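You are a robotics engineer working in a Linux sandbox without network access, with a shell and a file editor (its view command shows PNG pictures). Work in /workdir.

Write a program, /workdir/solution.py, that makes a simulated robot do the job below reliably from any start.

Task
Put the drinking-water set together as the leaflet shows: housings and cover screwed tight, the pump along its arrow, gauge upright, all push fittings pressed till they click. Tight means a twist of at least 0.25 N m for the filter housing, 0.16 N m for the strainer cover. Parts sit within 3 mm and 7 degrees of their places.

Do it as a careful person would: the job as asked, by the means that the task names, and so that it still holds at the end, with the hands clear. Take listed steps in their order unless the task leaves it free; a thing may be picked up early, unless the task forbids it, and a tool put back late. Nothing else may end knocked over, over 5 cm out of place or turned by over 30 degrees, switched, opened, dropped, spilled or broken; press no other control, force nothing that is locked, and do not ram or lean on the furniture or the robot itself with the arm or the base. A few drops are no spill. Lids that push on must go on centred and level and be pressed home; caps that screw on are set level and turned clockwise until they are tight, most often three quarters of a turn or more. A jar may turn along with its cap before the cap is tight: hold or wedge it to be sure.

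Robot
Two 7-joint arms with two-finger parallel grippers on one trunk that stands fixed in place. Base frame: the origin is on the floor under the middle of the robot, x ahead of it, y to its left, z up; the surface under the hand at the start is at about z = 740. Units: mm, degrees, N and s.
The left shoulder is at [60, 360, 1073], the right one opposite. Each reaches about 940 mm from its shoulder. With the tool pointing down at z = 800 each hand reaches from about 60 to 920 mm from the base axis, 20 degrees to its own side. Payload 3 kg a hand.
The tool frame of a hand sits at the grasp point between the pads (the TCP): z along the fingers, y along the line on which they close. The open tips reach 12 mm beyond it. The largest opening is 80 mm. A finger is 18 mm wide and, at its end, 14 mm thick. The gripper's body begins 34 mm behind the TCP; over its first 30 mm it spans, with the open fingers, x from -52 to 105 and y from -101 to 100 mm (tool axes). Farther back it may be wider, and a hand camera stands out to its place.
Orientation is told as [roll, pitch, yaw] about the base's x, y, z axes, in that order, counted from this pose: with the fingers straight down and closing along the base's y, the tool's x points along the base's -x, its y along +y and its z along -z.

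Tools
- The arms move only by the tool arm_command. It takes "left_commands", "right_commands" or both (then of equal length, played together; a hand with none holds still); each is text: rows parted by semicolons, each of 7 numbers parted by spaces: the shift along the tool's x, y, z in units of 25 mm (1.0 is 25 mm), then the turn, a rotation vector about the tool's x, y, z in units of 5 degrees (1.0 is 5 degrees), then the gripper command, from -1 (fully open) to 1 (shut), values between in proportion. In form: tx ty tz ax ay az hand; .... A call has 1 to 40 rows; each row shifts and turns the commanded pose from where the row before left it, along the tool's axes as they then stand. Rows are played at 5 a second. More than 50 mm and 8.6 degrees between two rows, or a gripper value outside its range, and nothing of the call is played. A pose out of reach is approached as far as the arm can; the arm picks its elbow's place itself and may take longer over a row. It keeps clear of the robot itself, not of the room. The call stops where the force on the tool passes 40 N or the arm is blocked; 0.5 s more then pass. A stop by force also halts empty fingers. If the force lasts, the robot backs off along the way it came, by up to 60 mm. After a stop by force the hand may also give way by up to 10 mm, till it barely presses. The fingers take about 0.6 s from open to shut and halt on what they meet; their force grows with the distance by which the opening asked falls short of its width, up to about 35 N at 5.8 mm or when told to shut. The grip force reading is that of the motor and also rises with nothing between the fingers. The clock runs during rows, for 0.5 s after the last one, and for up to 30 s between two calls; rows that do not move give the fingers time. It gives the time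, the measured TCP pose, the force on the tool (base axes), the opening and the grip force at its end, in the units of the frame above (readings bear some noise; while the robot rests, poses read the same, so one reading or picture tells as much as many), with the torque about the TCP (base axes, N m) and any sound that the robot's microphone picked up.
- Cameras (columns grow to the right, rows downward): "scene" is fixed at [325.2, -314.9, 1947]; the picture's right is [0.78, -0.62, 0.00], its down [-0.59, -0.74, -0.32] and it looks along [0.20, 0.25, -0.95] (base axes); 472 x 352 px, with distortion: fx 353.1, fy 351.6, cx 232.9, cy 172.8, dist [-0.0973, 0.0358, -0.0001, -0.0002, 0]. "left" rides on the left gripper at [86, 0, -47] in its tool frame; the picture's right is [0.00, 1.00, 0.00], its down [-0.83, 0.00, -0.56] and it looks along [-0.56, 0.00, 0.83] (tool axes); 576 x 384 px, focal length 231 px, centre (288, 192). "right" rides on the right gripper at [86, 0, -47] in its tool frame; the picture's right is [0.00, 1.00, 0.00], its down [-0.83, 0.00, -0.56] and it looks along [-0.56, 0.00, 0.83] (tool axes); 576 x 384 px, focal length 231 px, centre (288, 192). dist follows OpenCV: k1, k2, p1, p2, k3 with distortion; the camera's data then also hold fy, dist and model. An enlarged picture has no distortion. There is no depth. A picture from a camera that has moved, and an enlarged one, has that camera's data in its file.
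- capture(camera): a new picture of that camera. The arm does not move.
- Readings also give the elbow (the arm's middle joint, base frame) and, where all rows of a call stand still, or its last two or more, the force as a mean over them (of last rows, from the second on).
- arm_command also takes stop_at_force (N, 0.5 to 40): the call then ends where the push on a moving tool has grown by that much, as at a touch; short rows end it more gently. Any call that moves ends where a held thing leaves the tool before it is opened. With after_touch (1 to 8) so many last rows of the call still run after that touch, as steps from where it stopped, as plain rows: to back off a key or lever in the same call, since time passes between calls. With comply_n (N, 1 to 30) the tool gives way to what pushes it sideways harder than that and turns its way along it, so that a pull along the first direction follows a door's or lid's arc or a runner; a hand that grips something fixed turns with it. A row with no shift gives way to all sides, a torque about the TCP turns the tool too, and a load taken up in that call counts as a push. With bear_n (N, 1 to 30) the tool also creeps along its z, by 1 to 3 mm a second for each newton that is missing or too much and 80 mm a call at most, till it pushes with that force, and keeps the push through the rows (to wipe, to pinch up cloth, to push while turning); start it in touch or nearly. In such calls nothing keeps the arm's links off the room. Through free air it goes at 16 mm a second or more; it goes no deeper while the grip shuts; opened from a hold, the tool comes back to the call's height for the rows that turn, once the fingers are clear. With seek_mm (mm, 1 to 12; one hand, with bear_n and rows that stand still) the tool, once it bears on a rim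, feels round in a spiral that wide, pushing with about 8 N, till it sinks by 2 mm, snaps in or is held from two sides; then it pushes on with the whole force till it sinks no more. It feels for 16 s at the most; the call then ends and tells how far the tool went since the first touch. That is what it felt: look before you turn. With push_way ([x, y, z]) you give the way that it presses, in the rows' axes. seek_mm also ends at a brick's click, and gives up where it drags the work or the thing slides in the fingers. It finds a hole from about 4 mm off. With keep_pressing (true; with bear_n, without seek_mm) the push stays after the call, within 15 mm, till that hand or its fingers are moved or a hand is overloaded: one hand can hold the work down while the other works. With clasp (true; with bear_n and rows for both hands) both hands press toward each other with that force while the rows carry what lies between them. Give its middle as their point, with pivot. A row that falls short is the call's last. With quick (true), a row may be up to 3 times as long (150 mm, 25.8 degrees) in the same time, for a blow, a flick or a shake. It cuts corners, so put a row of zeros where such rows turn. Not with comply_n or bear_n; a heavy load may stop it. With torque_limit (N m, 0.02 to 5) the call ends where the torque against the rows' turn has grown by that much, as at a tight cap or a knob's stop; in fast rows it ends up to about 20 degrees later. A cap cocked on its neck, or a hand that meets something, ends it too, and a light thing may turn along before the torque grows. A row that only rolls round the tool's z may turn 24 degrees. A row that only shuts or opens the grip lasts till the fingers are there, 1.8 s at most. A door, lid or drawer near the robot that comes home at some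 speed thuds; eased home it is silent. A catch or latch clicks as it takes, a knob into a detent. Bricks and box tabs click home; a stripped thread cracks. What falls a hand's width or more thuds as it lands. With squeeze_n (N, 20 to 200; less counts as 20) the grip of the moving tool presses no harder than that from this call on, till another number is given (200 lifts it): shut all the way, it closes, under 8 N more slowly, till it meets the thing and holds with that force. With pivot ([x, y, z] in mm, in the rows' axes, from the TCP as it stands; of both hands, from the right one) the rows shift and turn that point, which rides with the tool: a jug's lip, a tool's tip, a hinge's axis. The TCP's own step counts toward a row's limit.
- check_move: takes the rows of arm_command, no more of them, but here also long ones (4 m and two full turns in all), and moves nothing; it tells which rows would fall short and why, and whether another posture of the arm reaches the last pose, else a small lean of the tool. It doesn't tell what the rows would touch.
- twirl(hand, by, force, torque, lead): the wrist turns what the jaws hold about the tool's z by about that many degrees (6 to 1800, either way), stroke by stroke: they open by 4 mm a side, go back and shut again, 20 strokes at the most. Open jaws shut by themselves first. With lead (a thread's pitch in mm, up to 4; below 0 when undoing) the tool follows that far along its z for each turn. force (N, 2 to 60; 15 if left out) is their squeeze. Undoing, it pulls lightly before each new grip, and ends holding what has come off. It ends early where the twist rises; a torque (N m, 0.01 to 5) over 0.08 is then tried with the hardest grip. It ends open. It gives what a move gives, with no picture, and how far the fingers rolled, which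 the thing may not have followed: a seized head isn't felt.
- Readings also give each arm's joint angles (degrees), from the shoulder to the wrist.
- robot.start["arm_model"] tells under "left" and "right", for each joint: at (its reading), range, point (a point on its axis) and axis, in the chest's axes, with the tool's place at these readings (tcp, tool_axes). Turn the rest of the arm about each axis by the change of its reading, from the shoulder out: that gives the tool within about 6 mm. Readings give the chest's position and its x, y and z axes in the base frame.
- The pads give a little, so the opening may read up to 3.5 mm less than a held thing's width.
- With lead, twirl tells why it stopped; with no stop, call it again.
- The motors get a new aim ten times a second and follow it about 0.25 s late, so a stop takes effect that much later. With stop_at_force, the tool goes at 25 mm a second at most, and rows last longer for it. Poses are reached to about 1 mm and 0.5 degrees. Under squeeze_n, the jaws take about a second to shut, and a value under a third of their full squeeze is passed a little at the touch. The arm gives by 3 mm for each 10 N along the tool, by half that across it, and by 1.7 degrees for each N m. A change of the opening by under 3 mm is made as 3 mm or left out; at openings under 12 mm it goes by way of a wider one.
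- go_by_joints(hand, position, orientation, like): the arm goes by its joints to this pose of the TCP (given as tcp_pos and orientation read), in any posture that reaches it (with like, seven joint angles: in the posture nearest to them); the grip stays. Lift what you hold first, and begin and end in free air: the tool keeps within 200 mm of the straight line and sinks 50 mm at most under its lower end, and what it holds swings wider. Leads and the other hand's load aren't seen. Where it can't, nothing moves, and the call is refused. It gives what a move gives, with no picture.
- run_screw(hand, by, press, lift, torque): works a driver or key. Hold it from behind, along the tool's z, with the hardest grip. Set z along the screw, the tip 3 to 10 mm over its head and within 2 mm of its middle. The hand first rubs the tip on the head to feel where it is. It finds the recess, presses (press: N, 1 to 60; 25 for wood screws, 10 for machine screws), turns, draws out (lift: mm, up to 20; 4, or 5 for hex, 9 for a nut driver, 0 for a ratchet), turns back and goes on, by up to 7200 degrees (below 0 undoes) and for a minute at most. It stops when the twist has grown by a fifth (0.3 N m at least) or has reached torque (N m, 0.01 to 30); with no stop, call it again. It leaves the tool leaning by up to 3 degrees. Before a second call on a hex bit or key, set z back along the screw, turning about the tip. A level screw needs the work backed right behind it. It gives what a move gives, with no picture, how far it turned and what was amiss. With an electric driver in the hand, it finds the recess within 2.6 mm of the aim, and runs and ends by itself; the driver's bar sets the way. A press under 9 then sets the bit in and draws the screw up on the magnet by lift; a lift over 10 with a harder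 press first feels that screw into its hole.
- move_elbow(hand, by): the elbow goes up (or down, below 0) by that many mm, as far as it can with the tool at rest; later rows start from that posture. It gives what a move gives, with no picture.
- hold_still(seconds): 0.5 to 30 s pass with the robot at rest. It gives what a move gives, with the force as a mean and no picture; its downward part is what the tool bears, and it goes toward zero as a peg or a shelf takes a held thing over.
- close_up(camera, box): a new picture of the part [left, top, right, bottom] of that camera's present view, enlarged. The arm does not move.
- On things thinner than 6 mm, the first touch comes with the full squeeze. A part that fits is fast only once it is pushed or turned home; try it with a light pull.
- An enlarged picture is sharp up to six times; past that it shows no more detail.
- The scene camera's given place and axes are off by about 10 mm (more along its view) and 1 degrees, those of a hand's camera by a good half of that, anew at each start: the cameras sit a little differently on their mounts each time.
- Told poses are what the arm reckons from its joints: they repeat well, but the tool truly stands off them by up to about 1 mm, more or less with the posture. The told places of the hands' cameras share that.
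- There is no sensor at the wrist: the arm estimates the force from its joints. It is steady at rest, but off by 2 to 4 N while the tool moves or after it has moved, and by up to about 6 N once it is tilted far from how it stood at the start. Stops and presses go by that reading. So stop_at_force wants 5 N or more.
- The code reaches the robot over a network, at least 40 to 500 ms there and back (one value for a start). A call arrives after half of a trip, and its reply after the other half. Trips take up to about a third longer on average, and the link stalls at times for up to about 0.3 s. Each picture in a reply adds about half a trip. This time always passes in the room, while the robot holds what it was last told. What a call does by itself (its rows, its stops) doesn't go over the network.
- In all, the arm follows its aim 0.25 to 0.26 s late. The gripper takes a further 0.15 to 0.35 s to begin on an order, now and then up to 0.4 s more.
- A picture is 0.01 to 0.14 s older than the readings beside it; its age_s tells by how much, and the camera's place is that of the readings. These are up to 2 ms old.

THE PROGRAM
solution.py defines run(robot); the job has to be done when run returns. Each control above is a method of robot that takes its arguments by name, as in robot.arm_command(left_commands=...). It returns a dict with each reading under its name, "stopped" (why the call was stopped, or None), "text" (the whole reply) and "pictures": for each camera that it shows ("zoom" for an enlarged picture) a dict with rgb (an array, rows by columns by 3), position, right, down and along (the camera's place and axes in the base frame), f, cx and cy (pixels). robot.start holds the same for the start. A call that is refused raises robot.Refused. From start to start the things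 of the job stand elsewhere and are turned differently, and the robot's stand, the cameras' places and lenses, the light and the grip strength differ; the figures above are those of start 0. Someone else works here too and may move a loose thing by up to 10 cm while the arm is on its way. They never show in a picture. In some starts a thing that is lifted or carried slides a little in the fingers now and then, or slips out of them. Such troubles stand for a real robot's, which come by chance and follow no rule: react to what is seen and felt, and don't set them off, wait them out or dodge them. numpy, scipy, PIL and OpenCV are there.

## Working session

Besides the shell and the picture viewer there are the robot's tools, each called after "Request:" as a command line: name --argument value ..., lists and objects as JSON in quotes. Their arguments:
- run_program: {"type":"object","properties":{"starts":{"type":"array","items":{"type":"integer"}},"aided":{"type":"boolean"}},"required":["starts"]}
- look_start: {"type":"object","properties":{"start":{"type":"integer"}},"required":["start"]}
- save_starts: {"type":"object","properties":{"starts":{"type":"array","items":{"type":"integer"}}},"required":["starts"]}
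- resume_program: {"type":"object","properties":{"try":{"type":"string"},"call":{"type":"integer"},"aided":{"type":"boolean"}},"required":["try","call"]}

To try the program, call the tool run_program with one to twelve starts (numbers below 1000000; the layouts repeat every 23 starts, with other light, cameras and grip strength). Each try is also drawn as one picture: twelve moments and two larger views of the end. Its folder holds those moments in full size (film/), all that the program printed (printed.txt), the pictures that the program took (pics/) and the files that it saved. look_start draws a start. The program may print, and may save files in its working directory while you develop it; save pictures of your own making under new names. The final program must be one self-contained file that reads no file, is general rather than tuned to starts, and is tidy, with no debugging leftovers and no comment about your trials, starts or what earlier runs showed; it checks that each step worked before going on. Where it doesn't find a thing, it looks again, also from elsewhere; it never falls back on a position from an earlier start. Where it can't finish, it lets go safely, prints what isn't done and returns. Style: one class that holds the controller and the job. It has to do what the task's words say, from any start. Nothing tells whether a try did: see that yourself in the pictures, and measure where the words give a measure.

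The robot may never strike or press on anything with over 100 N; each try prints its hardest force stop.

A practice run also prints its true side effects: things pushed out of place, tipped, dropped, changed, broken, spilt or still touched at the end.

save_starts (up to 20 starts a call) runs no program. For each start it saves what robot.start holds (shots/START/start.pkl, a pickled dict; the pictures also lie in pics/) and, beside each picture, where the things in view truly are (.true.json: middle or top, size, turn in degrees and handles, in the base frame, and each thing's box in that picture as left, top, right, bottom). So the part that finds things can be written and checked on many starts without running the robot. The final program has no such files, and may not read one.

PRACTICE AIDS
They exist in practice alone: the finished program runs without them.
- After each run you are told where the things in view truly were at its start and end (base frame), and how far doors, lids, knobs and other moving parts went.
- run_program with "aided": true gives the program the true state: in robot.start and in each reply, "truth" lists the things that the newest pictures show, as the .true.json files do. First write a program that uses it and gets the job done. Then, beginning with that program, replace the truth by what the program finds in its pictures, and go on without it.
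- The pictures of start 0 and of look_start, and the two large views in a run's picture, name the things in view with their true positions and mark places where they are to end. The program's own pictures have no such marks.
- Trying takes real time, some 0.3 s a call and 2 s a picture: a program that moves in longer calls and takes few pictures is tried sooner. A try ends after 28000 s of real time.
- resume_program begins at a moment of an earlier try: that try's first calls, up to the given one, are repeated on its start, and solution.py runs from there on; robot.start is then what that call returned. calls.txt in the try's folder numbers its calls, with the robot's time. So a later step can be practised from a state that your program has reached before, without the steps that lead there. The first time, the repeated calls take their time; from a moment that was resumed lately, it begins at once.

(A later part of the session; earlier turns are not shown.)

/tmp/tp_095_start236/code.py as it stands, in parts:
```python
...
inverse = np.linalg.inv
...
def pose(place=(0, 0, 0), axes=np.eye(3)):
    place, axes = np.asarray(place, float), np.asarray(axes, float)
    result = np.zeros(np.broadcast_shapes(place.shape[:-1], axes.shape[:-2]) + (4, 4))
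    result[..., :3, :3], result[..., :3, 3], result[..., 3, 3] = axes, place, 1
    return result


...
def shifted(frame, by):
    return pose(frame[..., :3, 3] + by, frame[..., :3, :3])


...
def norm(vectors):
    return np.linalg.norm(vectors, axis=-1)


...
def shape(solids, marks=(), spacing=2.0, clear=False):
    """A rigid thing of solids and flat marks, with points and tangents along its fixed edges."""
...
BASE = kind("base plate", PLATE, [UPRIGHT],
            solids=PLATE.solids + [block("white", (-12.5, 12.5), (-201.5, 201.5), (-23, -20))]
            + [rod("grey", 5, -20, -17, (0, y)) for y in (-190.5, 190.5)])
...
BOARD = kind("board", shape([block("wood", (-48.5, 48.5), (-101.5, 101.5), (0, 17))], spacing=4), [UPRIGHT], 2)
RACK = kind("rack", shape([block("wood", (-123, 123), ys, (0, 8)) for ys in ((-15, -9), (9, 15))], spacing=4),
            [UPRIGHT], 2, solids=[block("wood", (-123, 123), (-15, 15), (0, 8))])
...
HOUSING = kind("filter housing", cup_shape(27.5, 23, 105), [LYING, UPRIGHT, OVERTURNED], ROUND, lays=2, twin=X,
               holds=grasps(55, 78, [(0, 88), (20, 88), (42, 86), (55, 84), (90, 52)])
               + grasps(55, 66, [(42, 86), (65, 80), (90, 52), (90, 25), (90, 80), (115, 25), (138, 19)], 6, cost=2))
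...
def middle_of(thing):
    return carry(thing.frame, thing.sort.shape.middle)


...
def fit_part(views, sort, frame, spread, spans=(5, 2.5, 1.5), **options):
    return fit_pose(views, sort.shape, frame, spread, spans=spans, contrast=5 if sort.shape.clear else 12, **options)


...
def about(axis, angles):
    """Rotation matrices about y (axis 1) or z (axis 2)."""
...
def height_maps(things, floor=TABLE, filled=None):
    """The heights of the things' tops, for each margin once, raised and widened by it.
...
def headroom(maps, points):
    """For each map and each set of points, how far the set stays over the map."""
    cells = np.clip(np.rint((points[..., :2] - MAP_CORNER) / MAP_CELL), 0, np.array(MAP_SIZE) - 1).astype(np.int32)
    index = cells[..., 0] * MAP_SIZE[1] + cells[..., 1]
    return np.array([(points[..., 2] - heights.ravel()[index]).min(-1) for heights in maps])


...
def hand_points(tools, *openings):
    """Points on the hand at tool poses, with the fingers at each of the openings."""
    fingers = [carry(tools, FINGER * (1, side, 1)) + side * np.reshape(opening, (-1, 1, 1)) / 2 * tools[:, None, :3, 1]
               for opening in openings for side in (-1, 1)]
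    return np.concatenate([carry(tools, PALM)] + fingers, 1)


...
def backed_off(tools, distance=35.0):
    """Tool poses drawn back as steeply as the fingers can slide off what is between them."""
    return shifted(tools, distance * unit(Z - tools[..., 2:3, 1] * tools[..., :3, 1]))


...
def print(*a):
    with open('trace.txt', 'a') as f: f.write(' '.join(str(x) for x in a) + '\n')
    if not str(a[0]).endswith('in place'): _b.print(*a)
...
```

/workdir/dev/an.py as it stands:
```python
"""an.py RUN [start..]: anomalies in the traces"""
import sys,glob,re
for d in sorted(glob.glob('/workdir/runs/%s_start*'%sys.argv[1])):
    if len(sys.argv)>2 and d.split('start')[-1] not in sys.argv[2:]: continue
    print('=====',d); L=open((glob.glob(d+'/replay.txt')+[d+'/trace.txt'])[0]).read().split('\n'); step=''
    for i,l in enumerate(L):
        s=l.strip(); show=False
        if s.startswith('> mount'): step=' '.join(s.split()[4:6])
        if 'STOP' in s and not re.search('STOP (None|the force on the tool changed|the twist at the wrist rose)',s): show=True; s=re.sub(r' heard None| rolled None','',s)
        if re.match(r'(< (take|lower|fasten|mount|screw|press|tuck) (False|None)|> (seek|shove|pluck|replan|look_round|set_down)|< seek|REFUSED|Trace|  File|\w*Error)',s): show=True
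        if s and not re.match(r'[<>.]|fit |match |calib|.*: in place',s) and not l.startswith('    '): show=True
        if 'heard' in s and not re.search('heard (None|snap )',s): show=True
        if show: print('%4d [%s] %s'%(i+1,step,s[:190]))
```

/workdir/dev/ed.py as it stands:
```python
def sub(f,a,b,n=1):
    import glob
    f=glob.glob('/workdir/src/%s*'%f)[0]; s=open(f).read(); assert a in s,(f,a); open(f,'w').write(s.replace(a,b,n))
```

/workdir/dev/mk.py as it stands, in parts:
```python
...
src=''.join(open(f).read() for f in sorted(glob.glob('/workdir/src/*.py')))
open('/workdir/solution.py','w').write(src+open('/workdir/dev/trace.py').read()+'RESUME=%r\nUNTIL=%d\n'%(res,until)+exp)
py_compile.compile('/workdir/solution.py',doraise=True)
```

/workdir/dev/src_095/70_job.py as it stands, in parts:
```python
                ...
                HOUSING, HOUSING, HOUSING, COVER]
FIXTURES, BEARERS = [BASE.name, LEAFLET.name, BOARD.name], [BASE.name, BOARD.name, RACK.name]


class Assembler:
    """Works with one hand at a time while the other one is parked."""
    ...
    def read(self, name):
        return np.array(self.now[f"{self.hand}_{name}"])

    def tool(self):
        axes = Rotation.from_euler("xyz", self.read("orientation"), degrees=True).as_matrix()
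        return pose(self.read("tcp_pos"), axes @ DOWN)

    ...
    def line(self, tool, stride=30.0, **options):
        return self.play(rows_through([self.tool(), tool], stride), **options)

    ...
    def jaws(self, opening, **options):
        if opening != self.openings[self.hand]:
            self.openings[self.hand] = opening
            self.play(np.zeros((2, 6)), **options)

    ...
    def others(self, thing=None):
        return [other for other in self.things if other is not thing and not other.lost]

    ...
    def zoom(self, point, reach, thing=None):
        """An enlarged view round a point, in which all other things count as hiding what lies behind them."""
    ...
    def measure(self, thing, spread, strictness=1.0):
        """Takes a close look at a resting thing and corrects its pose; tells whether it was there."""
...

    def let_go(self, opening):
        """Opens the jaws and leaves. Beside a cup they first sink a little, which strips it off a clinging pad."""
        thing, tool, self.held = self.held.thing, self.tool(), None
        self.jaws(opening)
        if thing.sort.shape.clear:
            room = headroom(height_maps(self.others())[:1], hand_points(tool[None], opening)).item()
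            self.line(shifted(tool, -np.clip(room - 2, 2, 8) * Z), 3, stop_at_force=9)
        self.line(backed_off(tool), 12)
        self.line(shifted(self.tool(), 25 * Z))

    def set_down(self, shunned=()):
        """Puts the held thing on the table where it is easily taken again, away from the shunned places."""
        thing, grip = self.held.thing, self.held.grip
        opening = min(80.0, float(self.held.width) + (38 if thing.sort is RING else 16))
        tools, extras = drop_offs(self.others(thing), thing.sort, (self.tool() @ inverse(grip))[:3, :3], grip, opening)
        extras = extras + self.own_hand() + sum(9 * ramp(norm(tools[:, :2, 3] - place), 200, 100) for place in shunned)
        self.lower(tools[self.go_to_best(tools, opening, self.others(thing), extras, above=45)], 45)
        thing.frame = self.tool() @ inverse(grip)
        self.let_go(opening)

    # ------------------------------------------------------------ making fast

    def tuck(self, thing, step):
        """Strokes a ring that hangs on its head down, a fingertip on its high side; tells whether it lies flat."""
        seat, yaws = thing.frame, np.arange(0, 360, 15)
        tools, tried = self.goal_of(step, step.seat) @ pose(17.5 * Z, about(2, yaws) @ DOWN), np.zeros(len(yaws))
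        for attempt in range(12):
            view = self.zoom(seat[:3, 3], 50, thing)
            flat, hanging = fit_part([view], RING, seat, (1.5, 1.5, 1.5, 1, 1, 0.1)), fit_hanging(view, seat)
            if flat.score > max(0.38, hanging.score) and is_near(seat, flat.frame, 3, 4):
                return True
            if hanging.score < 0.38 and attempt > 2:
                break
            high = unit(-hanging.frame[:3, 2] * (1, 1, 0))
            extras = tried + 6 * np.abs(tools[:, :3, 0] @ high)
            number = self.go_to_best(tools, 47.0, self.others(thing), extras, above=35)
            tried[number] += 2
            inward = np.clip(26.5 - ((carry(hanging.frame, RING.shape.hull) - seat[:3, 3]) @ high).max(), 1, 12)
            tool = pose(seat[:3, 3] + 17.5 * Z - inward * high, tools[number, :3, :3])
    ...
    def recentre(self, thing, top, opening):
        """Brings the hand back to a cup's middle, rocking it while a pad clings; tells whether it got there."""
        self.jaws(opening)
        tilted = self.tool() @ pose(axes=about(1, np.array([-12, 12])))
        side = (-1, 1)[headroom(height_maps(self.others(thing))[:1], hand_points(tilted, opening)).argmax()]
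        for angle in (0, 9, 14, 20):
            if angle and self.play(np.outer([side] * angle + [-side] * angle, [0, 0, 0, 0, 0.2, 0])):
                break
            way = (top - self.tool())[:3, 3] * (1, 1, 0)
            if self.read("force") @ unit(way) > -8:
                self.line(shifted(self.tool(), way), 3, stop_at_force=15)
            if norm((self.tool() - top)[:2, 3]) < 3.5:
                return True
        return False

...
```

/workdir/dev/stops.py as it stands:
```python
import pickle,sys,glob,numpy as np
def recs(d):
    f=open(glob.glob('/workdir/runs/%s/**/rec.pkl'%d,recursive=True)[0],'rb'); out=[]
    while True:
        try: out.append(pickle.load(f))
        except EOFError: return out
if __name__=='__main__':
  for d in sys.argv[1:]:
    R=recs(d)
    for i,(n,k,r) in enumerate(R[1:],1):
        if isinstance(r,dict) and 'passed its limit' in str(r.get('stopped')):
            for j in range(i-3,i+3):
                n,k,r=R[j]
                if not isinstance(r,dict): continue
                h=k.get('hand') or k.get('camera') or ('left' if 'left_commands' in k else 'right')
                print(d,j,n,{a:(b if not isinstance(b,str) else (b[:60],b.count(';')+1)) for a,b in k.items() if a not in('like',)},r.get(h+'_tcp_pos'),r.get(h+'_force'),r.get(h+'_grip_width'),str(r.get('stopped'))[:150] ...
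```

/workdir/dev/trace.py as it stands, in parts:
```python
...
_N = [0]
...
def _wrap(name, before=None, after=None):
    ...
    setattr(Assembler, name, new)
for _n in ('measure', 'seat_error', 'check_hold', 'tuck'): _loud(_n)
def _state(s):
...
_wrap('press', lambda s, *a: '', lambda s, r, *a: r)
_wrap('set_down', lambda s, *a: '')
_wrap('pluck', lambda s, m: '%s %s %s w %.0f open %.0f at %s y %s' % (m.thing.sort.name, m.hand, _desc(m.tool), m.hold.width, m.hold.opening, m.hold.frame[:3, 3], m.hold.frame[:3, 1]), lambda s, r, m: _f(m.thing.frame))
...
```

```bash
cd /workdir; sleep 20; ps aux | grep -c "tplay"; python3 dev/an.py 095 | cut -c1-170 | grep -v "look_round" | head -150; cat dev/extra_082.py | tail -8
```

```text
1
===== /workdir/runs/095_start232
  80 [0 seal] . go_by_joints {} c=73 t=134.3 tcp [659.2 325.5 849.6] F [ 0.8 -1.5  1.3] w 35.5 heard thud STOP the held thing left the tool; the commanded pose
  81 [0 seal] the arm was stopped: stopped (left hand): the held thing left the tool; the commanded pose is now the measured one
  86 [0 seal] > seek t=136 c=75 seal ring
  87 [0 seal] looking for the seal ring
  91 [0 seal] < seek False [662.7 319.2 740. ] ax[  0.  -0. 100.] yaw0
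 179 [4 black] . go_by_joints {} c=202 t=296.4 tcp [556.6   7.8 889.5] F [1.5 0.7 0.6] w 23.7 STOP the held thing left the tool; the commanded pose
 180 [4 black] the arm was stopped: stopped (left hand): the held thing left the tool; the commanded pose is now the measured one
 181 [4 black] > seek t=298 c=203 black cartridge
 182 [4 black] looking for the black cartridge
 187 [4 black] < seek False [437.9  -6.5 757. ] ax[98. 19.  0.] yaw11
 410 [10 strainer] > seek t=915 c=516 strainer cover
 411 [10 strainer] looking for the strainer cover
 414 [10 strainer] < seek False [500.  232.9 761.3] ax[ 87. -50.  -0.] yaw150
 415 [10 strainer] < take False [500.  232.9 761.3] ax[ 87. -50.  -0.] yaw150 w 80.0
 529 [13 link] REFUSED go_by_joints it found no way there; nothing moved
 635 [16 gauge] the set is together
 636 [16 gauge] cpu 94 calls 844
===== /workdir/runs/095_start233
 282 [7 filter] < take False [557.7 139.5 768.9] ax[-87.  49.   0.] yaw152 w 78.3
 657 [16 gauge] < take False [ 671.8 -510.9  741.9] ax[  0.   0. 100.] yaw-44 w 58.2
 687 [16 gauge] the set is together
 688 [16 gauge] cpu 118 calls 913
===== /workdir/runs/095_start234
  88 [2 seal] < take False [796.2 413.2 748.8] ax[  0.   0. 100.] yaw0 w 71.7
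 545 [15 green] > replan_held t=1375 c=746 grip off [-0.  -0.8 -0.6] [  1.6   2.6 -13.8]
 589 [16 gauge] < take False [ 548.5 -555.6  741.5] ax[  0.   0. 100.] yaw129 w 58.2
 619 [16 gauge] the set is together
 620 [16 gauge] cpu 93 calls 835
===== /workdir/runs/095_start235
 194 [6 filter] < take False [ 633.2 -338.2  768.9] ax[100.   1.   0.] yaw-1 w 79.9
 315 [8 filter] < take False [ 803.  -430.9  769.9] ax[-98.  19.  -1.] yaw-10 w 78.3
 599 [16 gauge] REFUSED go_by_joints it found no way there; nothing moved
 623 [16 gauge] the set is together
 624 [16 gauge] cpu 92 calls 840
===== /workdir/runs/095_start236
  56 [] REFUSED go_by_joints it found no way there; nothing moved
  69 [] > replan_held t=108 c=50 grip off [-1.1  0.1  8.7] [ 2.6 -2.3 -1.4]
 296 [8 filter] < take False [886.  306.4 769.7] ax[-100.   -8.   -1.] yaw12 w 77.7
 309 [8 filter] REFUSED go_by_joints it found no way there; nothing moved
 369 [10 strainer] < take False [428.1 149.3 760.9] ax[-13.  99.   0.] yaw95 w 61.9
 382 [10 strainer] REFUSED go_by_joints it found no way there; nothing moved
 581 [16 gauge] < take False [ 938.8 -319.4  741.1] ax[  0.   0. 100.] yaw-89 w 57.4
 588 [16 gauge] REFUSED go_by_joints it found no way there; nothing moved
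 613 [16 gauge] the set is together
 614 [16 gauge] cpu 74 calls 786
===== /workdir/runs/095_start237
 250 [7 filter] . arm_command {} c=286 t=494.6 tcp [532.4 185.3 876.5] F [ 2.6 -1.2  0.7] w 0.0 STOP the held thing left the tool; the commanded pose
 251 [7 filter] the arm was stopped: stopped in row 4 (left hand): the held thing left the tool; the commanded pose is now the measured one
 252 [7 filter] > seek t=496 c=287 filter housing
 253 [7 filter] looking for the filter housing
 256 [7 filter] < seek False [555.3 282.8 769. ] ax[  -1. -100.    0.] yaw-97
 482 [13 link] REFUSED go_by_joints it found no way there; nothing moved
 500 [13 link] . arm_command {'bear_n': 24, 'push_way': [0.0017453283658983084, 0.003490646098658944, 0.9999923845803571]} c=681 t=1329.4 tcp [ 626.8 -105.8  850.6] F [0.
 579 [16 gauge] < take False [ 658.1 -259.9  740.9] ax[  0.   0. 100.] yaw-69 w 57.7
 611 [16 gauge] the set is together
 612 [16 gauge] cpu 99 calls 828
===== /workdir/runs/095_start238
  86 [0 seal] < lower False off [-0.2 -0.1  4. ] F [ 1.8 -0.7  1.7]
 392 [10 strainer] < take False [501.  151.8 760.5] ax[-50. -86.   0.] yaw-119 w 62.3
 610 [16 gauge] < take False [ 741.3 -436.3  741.2] ax[  0.   0. 100.] yaw127 w 58.0
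 640 [16 gauge] the set is together
 641 [16 gauge] cpu 86 calls 860
===== /workdir/runs/095_start239
 454 [12 link] . arm_command {'bear_n': 24, 'push_way': [0.00523596383141958, 0.005235892058122895, 0.9999725846827561]} c=615 t=1386.3 tcp [626.5   5.6 850. ] F [-1.1  0
 490 [14 blue] < take False [ 341.8 -396.6  749.7] ax[96. 27.  0.] yaw16 w 0.0
 494 [14 blue] > seek t=1488 c=675 blue hose tail
 495 [14 blue] looking for the blue hose tail
 498 [14 blue] < seek False [ 334.6 -464.8  749. ] ax[89. 45. -0.] yaw-153
 499 [14 blue] < take False [ 334.6 -464.8  749. ] ax[89. 45. -0.] yaw-153 w 80.1
 556 [15 green] > replan_held t=1648 c=759 grip off [-0.4  0.9  0.3] [ 0.7 -1.6 -5.2]
 599 [16 gauge] < take False [ 682.6 -324.5  741.4] ax[ -0.   0. 100.] yaw163 w 58.0
 631 [16 gauge] the set is together
 632 [16 gauge] cpu 96 calls 849
===== /workdir/runs/095_start240
 224 [7 filter] < take False [ 682.2 -575.7  768.1] ax[ 79. -61.   0.] yaw-36 w 66.6
 370 [9 strainer] REFUSED go_by_joints it found no way there; nothing moved
 490 [11 pump] > replan_held t=1242 c=640 grip off [ 0.2 -1.3  1.4] [ 4.7  4.8 -4. ]
 588 [13 link] < take False [480.4  96.9 748. ] ax[ 50. -87.   0.] yaw-62 w 0.0
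 592 [13 link] > seek t=1422 c=758 link pipe
 593 [13 link] looking for the link pipe
 596 [13 link] < seek False [550.9  97.  748.1] ax[ 51. -86.   0.] yaw-51
 597 [13 link] < take False [550.9  97.  748.1] ax[ 51. -86.   0.] yaw-51 w 79.7
 742 [16 gauge] the set is together
 743 [16 gauge] cpu 108 calls 961
===== /workdir/runs/095_start241
 157 [5 orange] REFUSED go_by_joints it found no way there; nothing moved
 224 [7 filter] > seek t=528 c=257 filter housing
 225 [7 filter] looking for the filter housing
 230 [7 filter] < seek False [ 849.  -416.9  768.4] ax[ 76. -65.   0.] yaw-41
 231 [7 filter] < take False [ 849.  -416.9  768.4] ax[ 76. -65.   0.] yaw-41 w 80.1
 314 [8 filter] REFUSED go_by_joints it found no way there; nothing moved
 434 [10 strainer] < take False [491.8 160.9 760.8] ax[86. 50.  0.] yaw120 w 61.6
 550 [13 link] REFUSED go_by_joints it found no way there; nothing moved
 649 [16 gauge] < take False [ 653.6 -620.1  741. ] ax[ -0.   0. 100.] yaw-120 w 58.5
 679 [16 gauge] the set is together
 680 [16 gauge] cpu 95 calls 838
===== /workdir/runs/095_start242
 447 [13 link] REFUSED go_by_joints it found no way there; nothing moved
 571 [16 gauge] the set is together
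 572 [16 gauge] cpu 78 calls 741
===== /workdir/runs/095_start243
 104 [1 seal] . arm_command {'stop_at_force': 9} c=110 t=190.0 tcp [711.7  36.3 781.6] F [2.6 1.  1.1] w 46.7 STOP the force on the tool passed its limit at 40 N (
 129 [2 seal] . arm_command {'bear_n': 16} c=147 t=238.3 tcp [711.3 -49.7 781.5] F [ 0.1 -0.8  1.3] w 47.4 STOP the force on the tool passed its limit at 40 N (
 279 [7 filter] > seek t=526 c=308 filter housing
 280 [7 filter] looking for the filter housing
 283 [7 filter] . go_by_joints {} c=325 t=552.0 tcp [ 642.9 -122.4  948.6] F [-0.8 -0.4 -1.1] w 78.4 heard thud rolled None STOP None
 293 [7 filter] < seek False [410.7  20.3 767.9] ax[73. 68.  1.] yaw43
 294 [7 filter] < take False [410.7  20.3 767.9] ax[73. 68.  1.] yaw43 w 79.7
 305 [7 filter] < take False [485.   90.6 767.5] ax[-73. -68.   1.] yaw-137 w 79.7
 363 [7 filter] < lower False off [0.6 0.2 5.2] F [ 1.5 -1.1 -0.6]
 378 [7 filter] . arm_command {'bear_n': 8, 'push_way': [0.6768759696826607, 0.0012847311262051408, 0.7360959659800418], 'seek_mm': 4} c=420 t=731.1 tcp [712.5 -50.2 865.
 405 [8 filter] < take False [410.3  21.8 769.4] ax[73. 68. -0.] yaw-130 w 66.2
 480 [10 strainer] < take False [407.9  61.8 760.8] ax[-72.  69.   0.] yaw131 w 61.8
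 505 [10 strainer] > replan_held t=1115 c=602 grip off [ -0.9   0.4 -29.7] [ 133.1   -0.  -120.5]
 752 [16 gauge] the set is together
 753 [16 gauge] cpu 136 calls 972
Assembler.mount = _mount
_oldprint = print
def print(*a):
    if str(a[0]).startswith(('DROPPED', 'injected', 'looking', 'the arm was stopped: stopped in row')):
        with open('trace.txt', 'a') as f: f.write(' '.join(str(x) for x in a) + '\n')
    else: _oldprint(*a)
DROPS={'ring':(0.5,1,'plate'),'gauge':(1,1,'table'),'mesh':(1,1,'plate'),'blue':(1,1,'plate'),'black':(0.6,1,'table')}
SALT=5
```

```bash
cd /workdir; f=runs/095_start243/replay.txt; grep -n "filter housing \[" $f | head -5; sed -n '274,306p;340,346p;396,406p' $f | cut -c1-200; echo ...; sed -n '474,560p' $f | grep -v "twirl" | cut -c1-200 | head -64
```

```text
41:    filter housing [659.3 301.9 767.5] ax[ 20. -98.   0.] yaw-76
42:    filter housing [ 819.8 -385.2  767.5] ax[ 10. 100.   0.] yaw85
43:    filter housing [ 720.8 -510.7  768.2] ax[84. 54. -0.] yaw-145
      fit pic43  score 0.08 [-1.7  0.5  0.1 -0.  -0.   1.6]
      fit pic43  score 0.09 [-0.8 -0.1  0.  -0.  -0.  -0.4]
      fit pic43  score 0.09 [ 0.5 -2.5  0.1  0.   0.   2.9]
      fit pic43  score 0.10 [-0.2 -0.3 -0.2  0.1  0.1 -0.9]
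      fit pic43  score 0.09 [ 0.1 -0.1 -0.1  0.   0.   0.2]
      > seek t=526 c=308 filter housing
looking for the filter housing
        > look_round t=526 c=308 [ 536.2 -105.5  740. ]
        match filter housing None
        . go_by_joints {} c=325 t=552.0 tcp [ 642.9 -122.4  948.6] F [-0.8 -0.4 -1.1] w 78.4 heard thud rolled None STOP None
        match filter housing 0.40 0.32 False [1046.5  184.9  741.3] ax[ -0.   0. 100.] yaw18
        > look_round t=554 c=328 [1046.5  184.9  741.3]
        match filter housing 0.35 0.13 False [1068.7 -323.9  740.7] ax[ -0.   0. 100.] yaw3
        match filter housing 0.37 0.27 False [410.9  20.4 768.5] ax[73. 68.  1.] yaw43
        > look_round t=592 c=348 [410.9  20.4 768.5]
        match filter housing 0.50 0.29 True [410.7  20.3 767.9] ax[73. 68.  1.] yaw43
        match filter housing 0.51 0.29 True [410.7  20.4 767.9] ax[73. 68.  1.] yaw132
        match filter housing None
        match filter housing None
      < seek False [410.7  20.3 767.9] ax[73. 68.  1.] yaw43
    < take False [410.7  20.3 767.9] ax[73. 68.  1.] yaw43 w 79.7
  < bring False
  > bring t=603 c=352 filter housing left 35l>55h mode 7 cost 4.1 last True from [410.7  20.3 767.9] ax[73. 68.  1.] yaw43 to [712.1 -49.1 778.5] ax[  0.  -0. 100.] yaw45
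      fit pic64  score 0.50 [-0.6  0.7 -0.4 -0.3  0.3 -0.2]
      fit pic64  score 0.50 [ 2.3  3.4 -0.3 -0.3  0.3 -0.2]
      fit pic64  score 0.50 [-3.5 -2.1 -0.4 -0.3  0.3 -0.2]
      fit pic64  score 0.48 [-2.2 -1.   0.1 -0.3  0.3 -0.4]
      fit pic64  score 0.48 [-5.3 -3.8 -0.2 -0.4  0.5 -0.3]
      fit pic64  score 0.48 [ 0.7  1.7  0.1 -0.3  0.3 -0.4]
      fit pic64  score 0.50 [ 1.7  1.6 -0.3 -0.1  0.1  0.1]
      fit pic64  score 0.52 [-2.  -1.9 -0.1 -0.3  0.4  0. ]
    < take False [485.   90.6 767.5] ax[-73. -68.   1.] yaw-137 w 79.7
  < bring False
      fit pic67  score 0.29 [-1.4  2.9  0.4  0.  -0.  -0. ]
      fit pic67  score 0.36 [ 3.9  1.2  1.7  0.3 -0.   0.1]
      fit pic67  score 0.30 [ 3.7  2.5  1.5  0.1 -0.  -0.4]
      fit pic67  score 0.36 [ 3.6 -1.6 -0.5  0.2  0.   0.5]
      fit pic67  score 0.44 [ 0.  -2.2  0.2 -0.1  0.   0. ]
      fit pic67  score 0.37 [ 0.   2.3  0.2  0.2  0.  -0. ]
      . arm_command {'squeeze_n': 200} c=392 t=684.8 tcp [ 754.  -444.8  768.2] F [ 1.9 -0.7 -0.8] w 55.4 heard None rolled None STOP None
  > bring t=866 c=471 filter housing right 1>0 mode 41 cost 10.0 last False from [485.   90.6 767.5] ax[-73. -68.   1.] yaw-137 to [ 536.2 -105.5  767.5] ax[-50.  87.   0.] yaw120
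      fit pic71  score 0.36 [ 0.5  1.1  0.8 -0.1  0.   0.1]
      fit pic71  score 0.36 [-2.4 -1.6  0.9 -0.1  0.   0.2]
      fit pic71  score 0.34 [ 1.5  2.   1.3  0.1 -0.1  0.1]
      fit pic71  score 0.43 [ 2.2  2.6  1.1  0.2 -0.2  0.2]
      fit pic71  score 0.29 [ 1.4  1.7  0.3 -0.   0.1  0.3]
      fit pic71  score 0.43 [-0.7 -0.1  1.1  0.2 -0.2  0.2]
      fit pic71  score 0.34 [-0.4 -0.3  0.5  0.  -0.   0. ]
      fit pic71  score 0.43 [ 1.7  1.6  0.3  0.2 -0.2 -0. ]
    < take False [410.3  21.8 769.4] ax[73. 68. -0.] yaw-130 w 66.2
  < bring False
...
      fit pic78  score 0.18 [-5.1 -1.1  0.2 -0.1 -0.1  1.6]
      fit pic78  score 0.18 [-5.8 -0.5  0.2 -0.  -0.1  2.5]
      fit pic78  score 0.18 [-3.1  1.   0.1  0.   0.  -4.8]
      fit pic78  score 0.24 [-1.3  0.2 -0.3  0.   0.  -5.3]
      fit pic78  score 0.29 [ 0.7 -0.7  0.4 -0.1 -0.1  0.6]
      fit pic78  score 0.43 [-5.2 -2.1  0.3 -0.1 -0.1 -0.1]
    < take False [407.9  61.8 760.8] ax[-72.  69.   0.] yaw131 w 61.8
  < bring False
  > bring t=1089 c=586 strainer cover right 48h>42l mode 27 cost 3.9 last True from [407.9  61.8 760.8] ax[-72.  69.   0.] yaw131 to [625.   87.9 773.7] ax[  0.  -0. 100.] yaw-45
      fit pic79  score 0.38 [-0.2 -0.2 -0.3  0.   0.  -0.1]
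      fit pic79  score 0.37 [-2.   1.6 -0.  -0.2 -0.2 -0.2]
      fit pic79  score 0.37 [ 1.9 -2.2  0.2  0.   0.  -0. ]
      fit pic79  score 0.47 [ 0.6 -1.   0.1  0.   0.   0. ]
      fit pic79  score 0.36 [ 2.5 -2.7 -0.3  0.1  0.1 -0.1]
      fit pic79  score 0.47 [-2.3  1.8  0.1  0.   0.   0. ]
      fit pic79  score 0.38 [-0.9  0.8 -0.4  0.   0.  -0.1]
      fit pic79  score 0.47 [ 0.8 -0.8  0.4  0.   0.   0.1]
      . arm_command {'squeeze_n': 200} c=597 t=1105.8 tcp [377.6  90.6 761. ] F [-1.9 -0.3 -0.9] w 39.4 heard None rolled None STOP None
    < take True [407.6  61.6 760.4] ax[-72.  69.   0.] yaw134 w 39.4
    fit pic80  score 0.48 [-0.3  0.4 -0.3  0.3  0.1 -0.3]
    fit pic80  score 0.60 [ 1.   0.4  1.4  0.3  0.4 -0.3]
    fit pic80  score 0.44 [-0.8  0.   0.2  0.   0.2 -0. ]
    fit pic80  score 0.60 [ 1.4  0.   1.8  0.1  0.2 -0.1]
    fit pic80  score 0.49 [ 1.4  0.2 -0.3 -0.1  3.2 -1.5]
    fit pic80  score 0.47 [-0.8  0.7  5.3  0.7 13.2  2.5]
    fit pic80  score 0.49 [ 7.4  0.3  0.1 -0.2 -3.4 -0.8]
    fit pic80  score 0.44 [ 3.6  0.2  1.8 -0.7  5.4  0.1]
    fit pic80  score 0.48 [ 3.8  0.1 -3.1 -1.  15.4 -1.6]
    fit pic80  score 0.46 [ 9.2  0.3 -6.1  0.2  0.6 -2.7]
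    fit pic80  score 0.49 [ 3.3 -0.1  0.6  3.   2.  -1.1]
    fit pic80  score 0.49 [-0.6  0.4 -0.5  0.4  8.5 -0.1]
    > replan_held t=1115 c=602 grip off [ -0.9   0.4 -29.7] [ 133.1   -0.  -120.5]
    < replan_held False
    fit pic81  score 0.48 [-0.3  0.2 -0.9 -0.1 -0.3  0.1]
    fit pic81  score 0.32 [-0.7  0.5  0.9  0.2  1.9 -0.2]
    fit pic81  score 0.28 [ 0.2  0.2  0.5 -0.1 -0.   0.1]
    fit pic81  score 0.34 [-1.8  0.5  0.   0.2  1.3 -0.2]
    fit pic81  score 0.25 [ 0.4  0.2  0.  -0.1  0.2  0.1]
    fit pic81  score 0.40 [ 0.9  0.2  0.3 -0.1 -0.4  0.1]
    fit pic81  score 0.48 [ 1.4 -0.   1.8  0.   0.1 -0. ]
    fit pic81  score 0.32 [-1.4  0.3  0.6  0.1 -0.  -0.1]
    fit pic81  score 0.48 [-0.3  0.2 -0.9 -0.  -0.3  0.1]
    fit pic81  score 0.49 [-8.3  0.2 -0.9  0.3 -0.3  0.5]
    fit pic81  score 0.49 [ 7.7  0.2 -0.8 -0.4 -0.3 -0.3]
    fit pic81  score 0.41 [-1.1  0.5 -7.3 -0.9 -2.8 -1. ]
    fit pic81  score 0.30 [-4.4 -0.3 -1.8  3.5 -0.8  1.8]
    fit pic81  score 0.35 [10.3  0.1 -3.5 -0.7  2.2 -0.4]
    fit pic81  score 0.48 [ -0.3   0.2  -0.9  -0.1 -12.3   0.1]
    fit pic81  score 0.48 [-0.3  0.2 -0.9 -0.1 11.7  0. ]
    < lower True off [0.6 0.3 0.7] F [-1.8 -1.6  6.2]
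  < bring False
  > bring t=1137 c=614 strainer cover left 48h>42l mode 4 cost 2.7 last True from [495.8 234.  760. ] ax[ 87. -50.   0.] yaw-13 to [625.   87.9 773.7] ax[  0.  -0. 100.] yaw-90
      fit pic82  score 0.50 [-1.1 -4.5  0.2 -0.  -0.1 -0.1]
      fit pic82  score 0.35 [ 1.9 -6.2 -1.   0.   0.1 -0.2]
      fit pic82  score 0.50 [-4.6 -2.5  0.2 -0.  -0.1 -0.1]
      fit pic82  score 0.39 [-5.4 -2.1  0.1 -0.  -0.1 -0.2]
      fit pic82  score 0.36 [-5.1 -2.2 -0.2 -0.1 -0.2 -0.2]
      fit pic82  score 0.40 [ 0.4 -5.4  0.3 -0.  -0.  -0.1]
      fit pic82  score 0.50 [ 1.9 -1.1 -0.  -0.  -0.1 -0. ]
      fit pic82  score 0.41 [-1.9  1.1  0.2 -0.  -0.1  0. ]
      . arm_command {'squeeze_n': 200} c=627 t=1154.9 tcp [530.8 208.8 759.8] F [2.5 1.8 0.7] w 39.7 heard None rolled None STOP None
    < take True [494.7 229.5 760.3] ax[ 86. -50.   0.] yaw-29 w 39.7
    fit pic83  score 0.60 [ 0.3  0.5  0.1 -0.3 -0.5  0.2]
    fit pic83  score 0.47 [ 0.2  0.5 -0.  -0.1 -0.   0.1]
```

```bash
cd /workdir; f=runs/095_start243/replay.txt; sed -n '236,272p' $f | grep -v "fit pic" | cut -c1-200; python3 - <<'E'
import sys; sys.path.insert(0,'dev')
from stops import recs
import numpy as np, cv2
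R=recs('095_start243'); ims=[]
for j in range(292,328):
    n,k,r=R[j]
    if not isinstance(r,dict): continue
    h=k.get('hand') or k.get('camera') or ('left' if 'left_commands' in k else 'right')
    print(j,n,h,r.get(h+'_tcp_pos'),r.get(h+'_orientation'),r.get(h+'_force'),r.get(h+'_grip_width'),r.get('heard'),str(r.get('stopped'))[:60])
    if n in('capture','close_up'):
        p=r['pictures'].get('zoom') or r['pictures'][h]; im=cv2.resize(np.uint8(p['rgb'])[:,:,::-1],(480,320)); cv2.putText(im,str(j),(5,25),0,0.8,(0,255,255),2); ims.append(im)
while len(ims)%3: ims.append(ims[0]*0)
cv2.imwrite('/tmp/m.png',np.vstack([np.hstack(ims[i:i+3]) for i in range(0,len(ims),3)][:3]))
E
```

```text
  < fasten True [-0.1  0.   9. ]
< mount True
filter housing: in place
> mount t=480 c=280 7 filter housing
  > bring t=480 c=280 filter housing right 0>0 mode 33 cost 8.4 last False from [ 720.8 -510.7  768.2] ax[84. 54. -0.] yaw-145 to [ 536.2 -105.5  767.5] ax[-50.  87.   0.] yaw120
      . arm_command {'squeeze_n': 200} c=292 t=501.1 tcp [ 764.8 -484.3  768.6] F [ 0.  -0.6 -0.6] w 54.1 heard None rolled None STOP None
    < take True [ 721.2 -512.4  769.2] ax[85. 53. -0.] yaw-147 w 54.1
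      . arm_command {'stop_at_force': 7} c=299 t=513.6 tcp [510.  -60.2 768.7] F [-0.7 -0.7 -0.9] w 54.4 heard None rolled None STOP the force on the tool changed by as much as was 
    < lower True off [ 0.  -0.2  1.5] F [-0.7 -0.7 -0.9]
  < bring False
  > bring t=518 c=303 filter housing right 48h>42l mode 29 cost 2.3 last True from [ 536.2 -105.5  767.5] ax[-50.  87.   0.] yaw120 to [712.1 -49.1 778.5] ax[  0.  -0. 100.] yaw120
292 arm_command right [764.8, -484.3, 768.6] [-0.2, 0.0, 32.2] [0.0, -0.6, -0.6] 54.1 None None
293 arm_command right [764.6, -484.9, 783.9] [-0.2, 0.0, 32.3] [-0.1, -0.1, -0.6] 54.1 None None
294 arm_command right [764.6, -484.7, 904.5] [-0.2, -0.1, 32.3] [-0.2, -1.1, -1.3] 54.4 None None
295 go_by_joints right [509.8, -59.8, 904.5] [0.2, 0.1, 120.0] [-0.2, -0.9, -0.8] 54.4 None None
296 arm_command right [510.7, -60.7, 787.6] [-0.2, 0.0, 120.2] [-0.2, -1.4, -1.3] 54.4 None None
297 close_up right None None None None None None
298 arm_command right [510.3, -60.1, 787.1] [-0.1, -0.5, 120.2] [-0.3, -1.2, -1.1] 54.4 None None
299 arm_command right [510.0, -60.2, 768.7] [-0.1, -0.1, 120.1] [-0.7, -0.7, -0.9] 54.4 None stopped in row 12 (right hand): the force on the tool change
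300 arm_command right [510.0, -60.1, 768.6] [0.0, -0.5, 120.1] [-1.0, 0.0, -0.5] 65.3 None None
301 arm_command right [510.1, -60.1, 764.0] [-0.2, 0.0, 120.1] [-0.2, -0.8, -0.1] 65.3 None None
302 arm_command right [509.9, -60.2, 803.5] [-0.2, 0.0, 120.1] [-0.8, 0.4, -1.4] 65.3 None None
303 arm_command right [510.1, -60.5, 828.4] [-0.2, 0.0, 120.1] [-1.5, -0.8, -2.0] 65.3 None None
304 arm_command right [510.2, -60.3, 867.4] [-0.1, 0.0, 120.1] [-1.4, -0.6, -2.0] 65.3 None None
305 arm_command right [510.1, -60.3, 867.5] [-0.2, 0.0, 120.1] [-1.3, -0.8, -1.5] 78.4 None None
306 go_by_joints right [493.8, -30.7, 867.8] [-0.1, 47.9, 120.1] [-1.9, 0.6, -1.6] 78.4 None None
307 arm_command right [492.6, -31.7, 837.3] [0.1, 47.9, 119.8] [-1.7, 0.5, -1.2] 78.4 None None
308 close_up right None None None None None None
309 arm_command right [492.8, -31.1, 897.2] [0.2, 47.8, 119.9] [-0.2, 0.0, -1.5] 78.4 None None
310 arm_command right [492.7, -31.2, 897.0] [0.2, 47.9, 119.8] [-0.6, 0.0, -1.6] 78.4 None None
311 go_by_joints right [549.5, -82.0, 928.9] [0.1, 14.3, 59.9] [-1.0, -0.2, -1.1] 78.4 None None
312 capture right None None None None None None
313 go_by_joints right [559.5, -118.7, 929.0] [-0.1, 14.2, -30.1] [0.2, -0.7, -1.7] 78.4 None None
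314 capture right None None None None None None
315 go_by_joints right [514.7, -66.2, 1056.9] [0.2, 16.1, 10.0] [-0.4, -0.5, -1.4] 78.4 None None
316 capture right None None None None None None
317 go_by_joints right [530.3, -428.7, 1085.2] [-0.2, 19.2, -0.1] [0.3, -0.3, -1.9] 78.4 None None
318 capture right None None None None None None
319 go_by_joints right [642.6, -429.4, 1103.8] [-0.2, -7.7, 0.0] [0.1, -0.6, -1.1] 78.4 None None
320 capture right None None None None None None
321 go_by_joints right [692.8, -155.7, 1083.4] [0.0, -5.9, 12.2] [-0.4, -1.2, -2.2] 78.4 None None
322 capture right None None None None None None
323 go_by_joints right [580.8, -16.5, 929.7] [0.1, -23.8, -20.2] [-1.6, -0.9, -1.8] 78.4 None None
324 capture right None None None None None None
325 go_by_joints right [642.9, -122.4, 948.6] [-0.1, -15.7, 70.0] [-0.8, -0.4, -1.1] 78.4 thud None
326 capture right None None None None None None
327 go_by_joints right [681.2, -61.8, 982.6] [0.3, 4.4, 130.1] [-0.8, -0.1, -0.7] 78.4 None None
```

View /tmp/m.png

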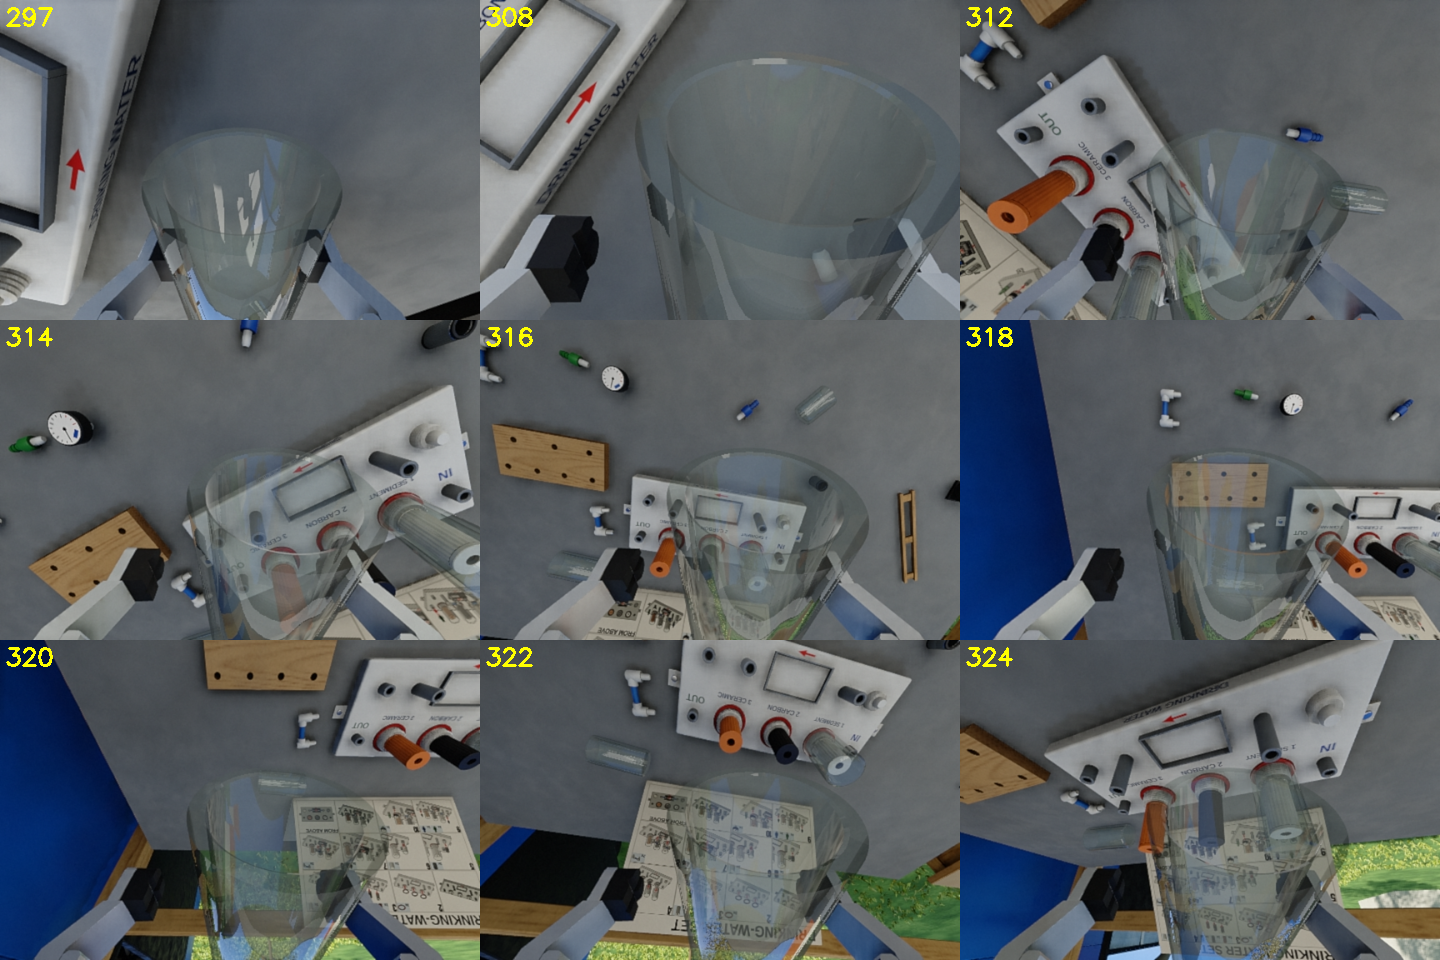

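```bash
cd /workdir
python3 - <<'E'
import sys; sys.path.insert(0,'dev')
from ed import sub
s=open('src/70_job.py').read()
a=s.index('    def let_go('); b=s.index('    def set_down(')
s=s[:a]+'''    def let_go(self, opening):
        """Opens the jaws and leaves."""
        held, tool, self.held = self.held, self.tool(), None
        self.jaws(opening)
        if not (held.thing.sort.shape.clear and self.strip_off(held, tool)):
            self.line(backed_off(tool), 12)
        self.line(shifted(self.tool(), 25 * Z))

    def strip_off(self, held, tool):
        """Sinks the open jaws a little beside a cup and draws them back; tells whether the cup stayed behind.

        A cup that comes along on a pad is set down again, and the hand is rocked.
        """
        room = headroom(height_maps(self.others())[:1], hand_points(tool[None], self.openings[self.hand])).item()
        for angle in ROCKS:
            self.rock(held.thing, angle)
            self.line(shifted(tool, -np.clip(room - 2, 2, 8) * Z), 3, stop_at_force=9)
            self.line(backed_off(tool), 12)
            if not self.clings(held):
                return True
            self.line(tool, 3, stop_at_force=9)
        return False

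    def clings(self, held):
        """Whether a thing that was let go is seen on one of the pads."""
        thing, play = held.thing, (self.read("grip_width") - held.width) / 2
        view = self.zoom(middle_of(thing) + 15 * Z, 1.15 * thing.sort.shape.reach + 30, thing)
        frames = [thing.frame] + [self.tool() @ pose(side * play * Y) @ inverse(held.grip) for side in (-1, 1)]
        behind, *along = (fit_part([view], thing.sort, frame, (3, 3, 3, 3, 3, 3)).score for frame in frames)
        return max(along) > max(behind, 0.3)

    def rock(self, thing, angle):
        """Tilts the hand about the line of its pads to the roomier side and back; tells why it stopped, if it did."""
        tilted = hand_points(self.tool() @ pose(axes=about(1, np.array([-12, 12]))), self.openings[self.hand])
        side = (-1, 1)[headroom(height_maps(self.others(thing))[:1], tilted).argmax()]
        return angle and self.play(np.outer([side] * angle + [-side] * angle, [0, 0, 0, 0, 0.2, 0]))

'''+s[b:]
open('src/70_job.py','w').write(s)
sub('70','''        tilted = self.tool() @ pose(axes=about(1, np.array([-12, 12])))
        side = (-1, 1)[headroom(height_maps(self.others(thing))[:1], hand_points(tilted, opening)).argmax()]
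        for angle in (0, 9, 14, 20):
            if angle and self.play(np.outer([side] * angle + [-side] * angle, [0, 0, 0, 0, 0.2, 0])):
''','''        for angle in ROCKS:
            if self.rock(thing, angle):
''')
sub('70','''[BASE.name, BOARD.name, RACK.name]
''','''[BASE.name, BOARD.name, RACK.name]
# How far the hand is rocked, try by try, to free a pad that clings to a cup.
ROCKS = (0, 9, 14, 20)
''')
s=open('dev/trace.py').read()
s=s.replace("'check_hold', 'tuck'): _loud","'check_hold', 'tuck', 'clings'): hasattr(Assembler, _n) and _loud").replace("_wrap('set_down'","hasattr(Assembler, 'clings') and _wrap('clings', None, lambda s, r, h: r)\n_wrap('set_down'")
open('dev/trace.py','w').write(s)
E
grep -n "def fit_pose" -A12 src/30_fit.py; ls /tmp/tp_095_start243/*.pkl | head -12; cp /tmp/tp_095_start243/state0280.pkl runs/095_start243/
cat > /tmp/x243.py <<'E'

def experiment(s):
    th = min((t for t in s.things if t.sort is HOUSING and t.loose), key=lambda t: t.frame[1,3])
    s.hand = 'right'; s.openings['right'] = 0.0; _N[0] = 299
    want = np.array([536.2,-105.5,767.5])
    hold = min(HOUSING.holds, key=lambda h: norm((s.tool() @ inverse(h.frame))[:3,3]-want))
    th.frame = s.tool() @ inverse(hold.frame); print(th.frame[:3,3], hold.release)
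    s.held = Record(thing=th, grip=hold.frame, width=54.1)
    s.let_go(hold.release)
    print(s.measure(th,(4,4,.7,.3,.3,5)), th.frame[:3,3])
E
python3 dev/mk.py 095_start243 280 --exp /tmp/x243.py
```

```text
126:def fit_pose(views, model, frame, spread, axes=None, pivot=None, **options):
127-    """Fits a shape's pose near a guess; spread is for shifts and turns along the axes, about the pivot."""
128-    centre = pose(carry(frame, model.middle) if pivot is None else pivot, np.eye(3) if axes is None else axes)
129-    local = inverse(centre) @ frame
130-
131-    def arrange(values, view):
132-        return centre @ nudge(values) @ local, view.camera
133-
134-    fit = fit_edges(views, model, arrange, np.maximum(spread, 1e-3), **options)
135-    return altered(fit, frame=centre @ nudge(fit.values) @ local)
136-
137-
/tmp/tp_095_start243/state0032.pkl
/tmp/tp_095_start243/state0054.pkl
/tmp/tp_095_start243/state0080.pkl
/tmp/tp_095_start243/state0114.pkl
/tmp/tp_095_start243/state0151.pkl
/tmp/tp_095_start243/state0172.pkl
/tmp/tp_095_start243/state0195.pkl
/tmp/tp_095_start243/state0218.pkl
/tmp/tp_095_start243/state0280.pkl
/tmp/tp_095_start243/state0471.pkl
/tmp/tp_095_start243/state0554.pkl
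/tmp/tp_095_start243/state0581.pkl
```

Request:
resume_program --try "095_start243" --call 299

```text
start 243: the program ran to its end; ended at 529 s after 11 calls; force stops 2, the hardest at 40 N; side effects: none; picture: runs/096_start243/film.png
truly, at the start (base frame, mm): seal ring middle [550.0, 354.0, 750.0], turned -63.0 degrees; white cartridge middle [471.0, 88.0, 775.0], turned 98.0 degrees; seal ring middle [631.0, 394.0, 750.0], turned -63.0 degrees; black cartridge middle [824.0, 182.0, 775.0], turned -93.0 degrees; seal ring middle [711.0, 435.0, 750.0], turned -63.0 degrees; orange cartridge middle [493.0, 25.0, 775.0], turned 75.0 degrees; strainer mesh middle [534.0, 138.0, 757.0], turned -95.0 degrees; filter housing middle [766.0, -485.0, 768.0], turned -91.0 degrees; filter housing middle [826.0, -334.0, 768.0], turned -95.0 degrees; filter housing middle [670.0, 251.0, 768.0], turned 101.0 degrees; strainer cover middle [397.0, 81.0, 760.0], turned 141.0 degrees; water pump middle [811.0, -70.0, 765.0], turned -130.0 degrees; link pipe middle [424.0, -491.0, 748.0], turned -4.0 degrees; blue hose tail middle [424.0, -32.0, 749.0], turned -130.0 degrees; link pipe middle [707.0, -296.0, 748.0], turned 9.0 degrees; green hose tail middle [397.0, -342.0, 749.0], turned -13.0 degrees
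truly, at the end (base frame, mm): seal ring middle [711.0, -137.0, 766.0], turned 72.0 degrees; white cartridge middle [712.0, 37.0, 819.0], turned 138.0 degrees; seal ring middle [712.0, -49.0, 766.0], turned -178.0 degrees; black cartridge middle [713.0, -50.0, 819.0], turned -116.0 degrees; seal ring middle [712.0, 39.0, 766.0], turned -153.0 degrees; orange cartridge middle [712.0, -138.0, 819.0], turned -52.0 degrees; strainer mesh middle [534.0, 138.0, 757.0], turned -95.0 degrees; filter housing middle [504.0, -59.0, 768.0], turned -150.0 degrees; filter housing middle [826.0, -334.0, 768.0], turned -95.0 degrees; filter housing middle [712.0, 38.0, 821.0], turned 74.0 degrees; strainer cover middle [397.0, 81.0, 760.0], turned 141.0 degrees; water pump middle [500.0, 470.0, 765.0], turned 89.0 degrees; link pipe middle [424.0, -491.0, 748.0], turned -4.0 degrees; blue hose tail middle [424.0, -32.0, 749.0], turned -130.0 degrees; link pipe middle [707.0, -296.0, 748.0], turned 9.0 degrees; green hose tail middle [397.0, -342.0, 749.0], turned -13.0 degrees
[ 536.  -105.1  768.5] 65
True [ 529.9 -104.2  769.3]
cpu 2 calls 310
```

```bash
cd /workdir; d=$(ls -d runs/096*); cut -c1-200 $d/trace.txt
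```

```text
[ 536.  -105.1  768.5] 65
  fit pic1  score 0.22 [ 2.1  0.6  1.8 -0.4  0.7 -2.8]
  fit pic1  score 0.18 [ 0.3  0.5  1.9  0.2  0.1 -0.1]
  fit pic1  score 0.43 [-0.2 -0.7  0.6  0.   0.  -0. ]
< clings True
  fit pic2  score 0.36 [-5.  -0.9  0.6  0.1 -0.  -0.3]
  fit pic2  score 0.21 [ 1.4  1.  -0.7 -1.4 -0.8  0.2]
  fit pic2  score 0.11 [ 2.4  0.9 -0.4  0.2  0.1 -3.5]
< clings False
fit pic3  score 0.45 [-5.6  1.2  0.5 -0.3 -0.2 -0.6]
fit pic3  score 0.32 [-3.8 -2.1  0.1 -0.  -0.  -0.9]
fit pic3  score 0.45 [-3.5 -2.3  0.5 -0.3 -0.2 -0.6]
fit pic3  score 0.42 [-4.5 -0.8  0.2 -0.3 -0.2 -0.6]
fit pic3  score 0.42 [-2.5 -4.3  0.2 -0.3 -0.2 -0.6]
fit pic3  score 0.39 [-5.8  1.4  0.  -0.2 -0.1 -0.8]
fit pic3  score 0.45 [-1.   2.   0.3 -0.1 -0.  -0. ]
fit pic3  score 0.42 [ 1.1 -2.  -0.3 -0.1 -0.1 -0. ]
True [ 529.9 -104.2  769.3]
cpu 2 calls 310
```

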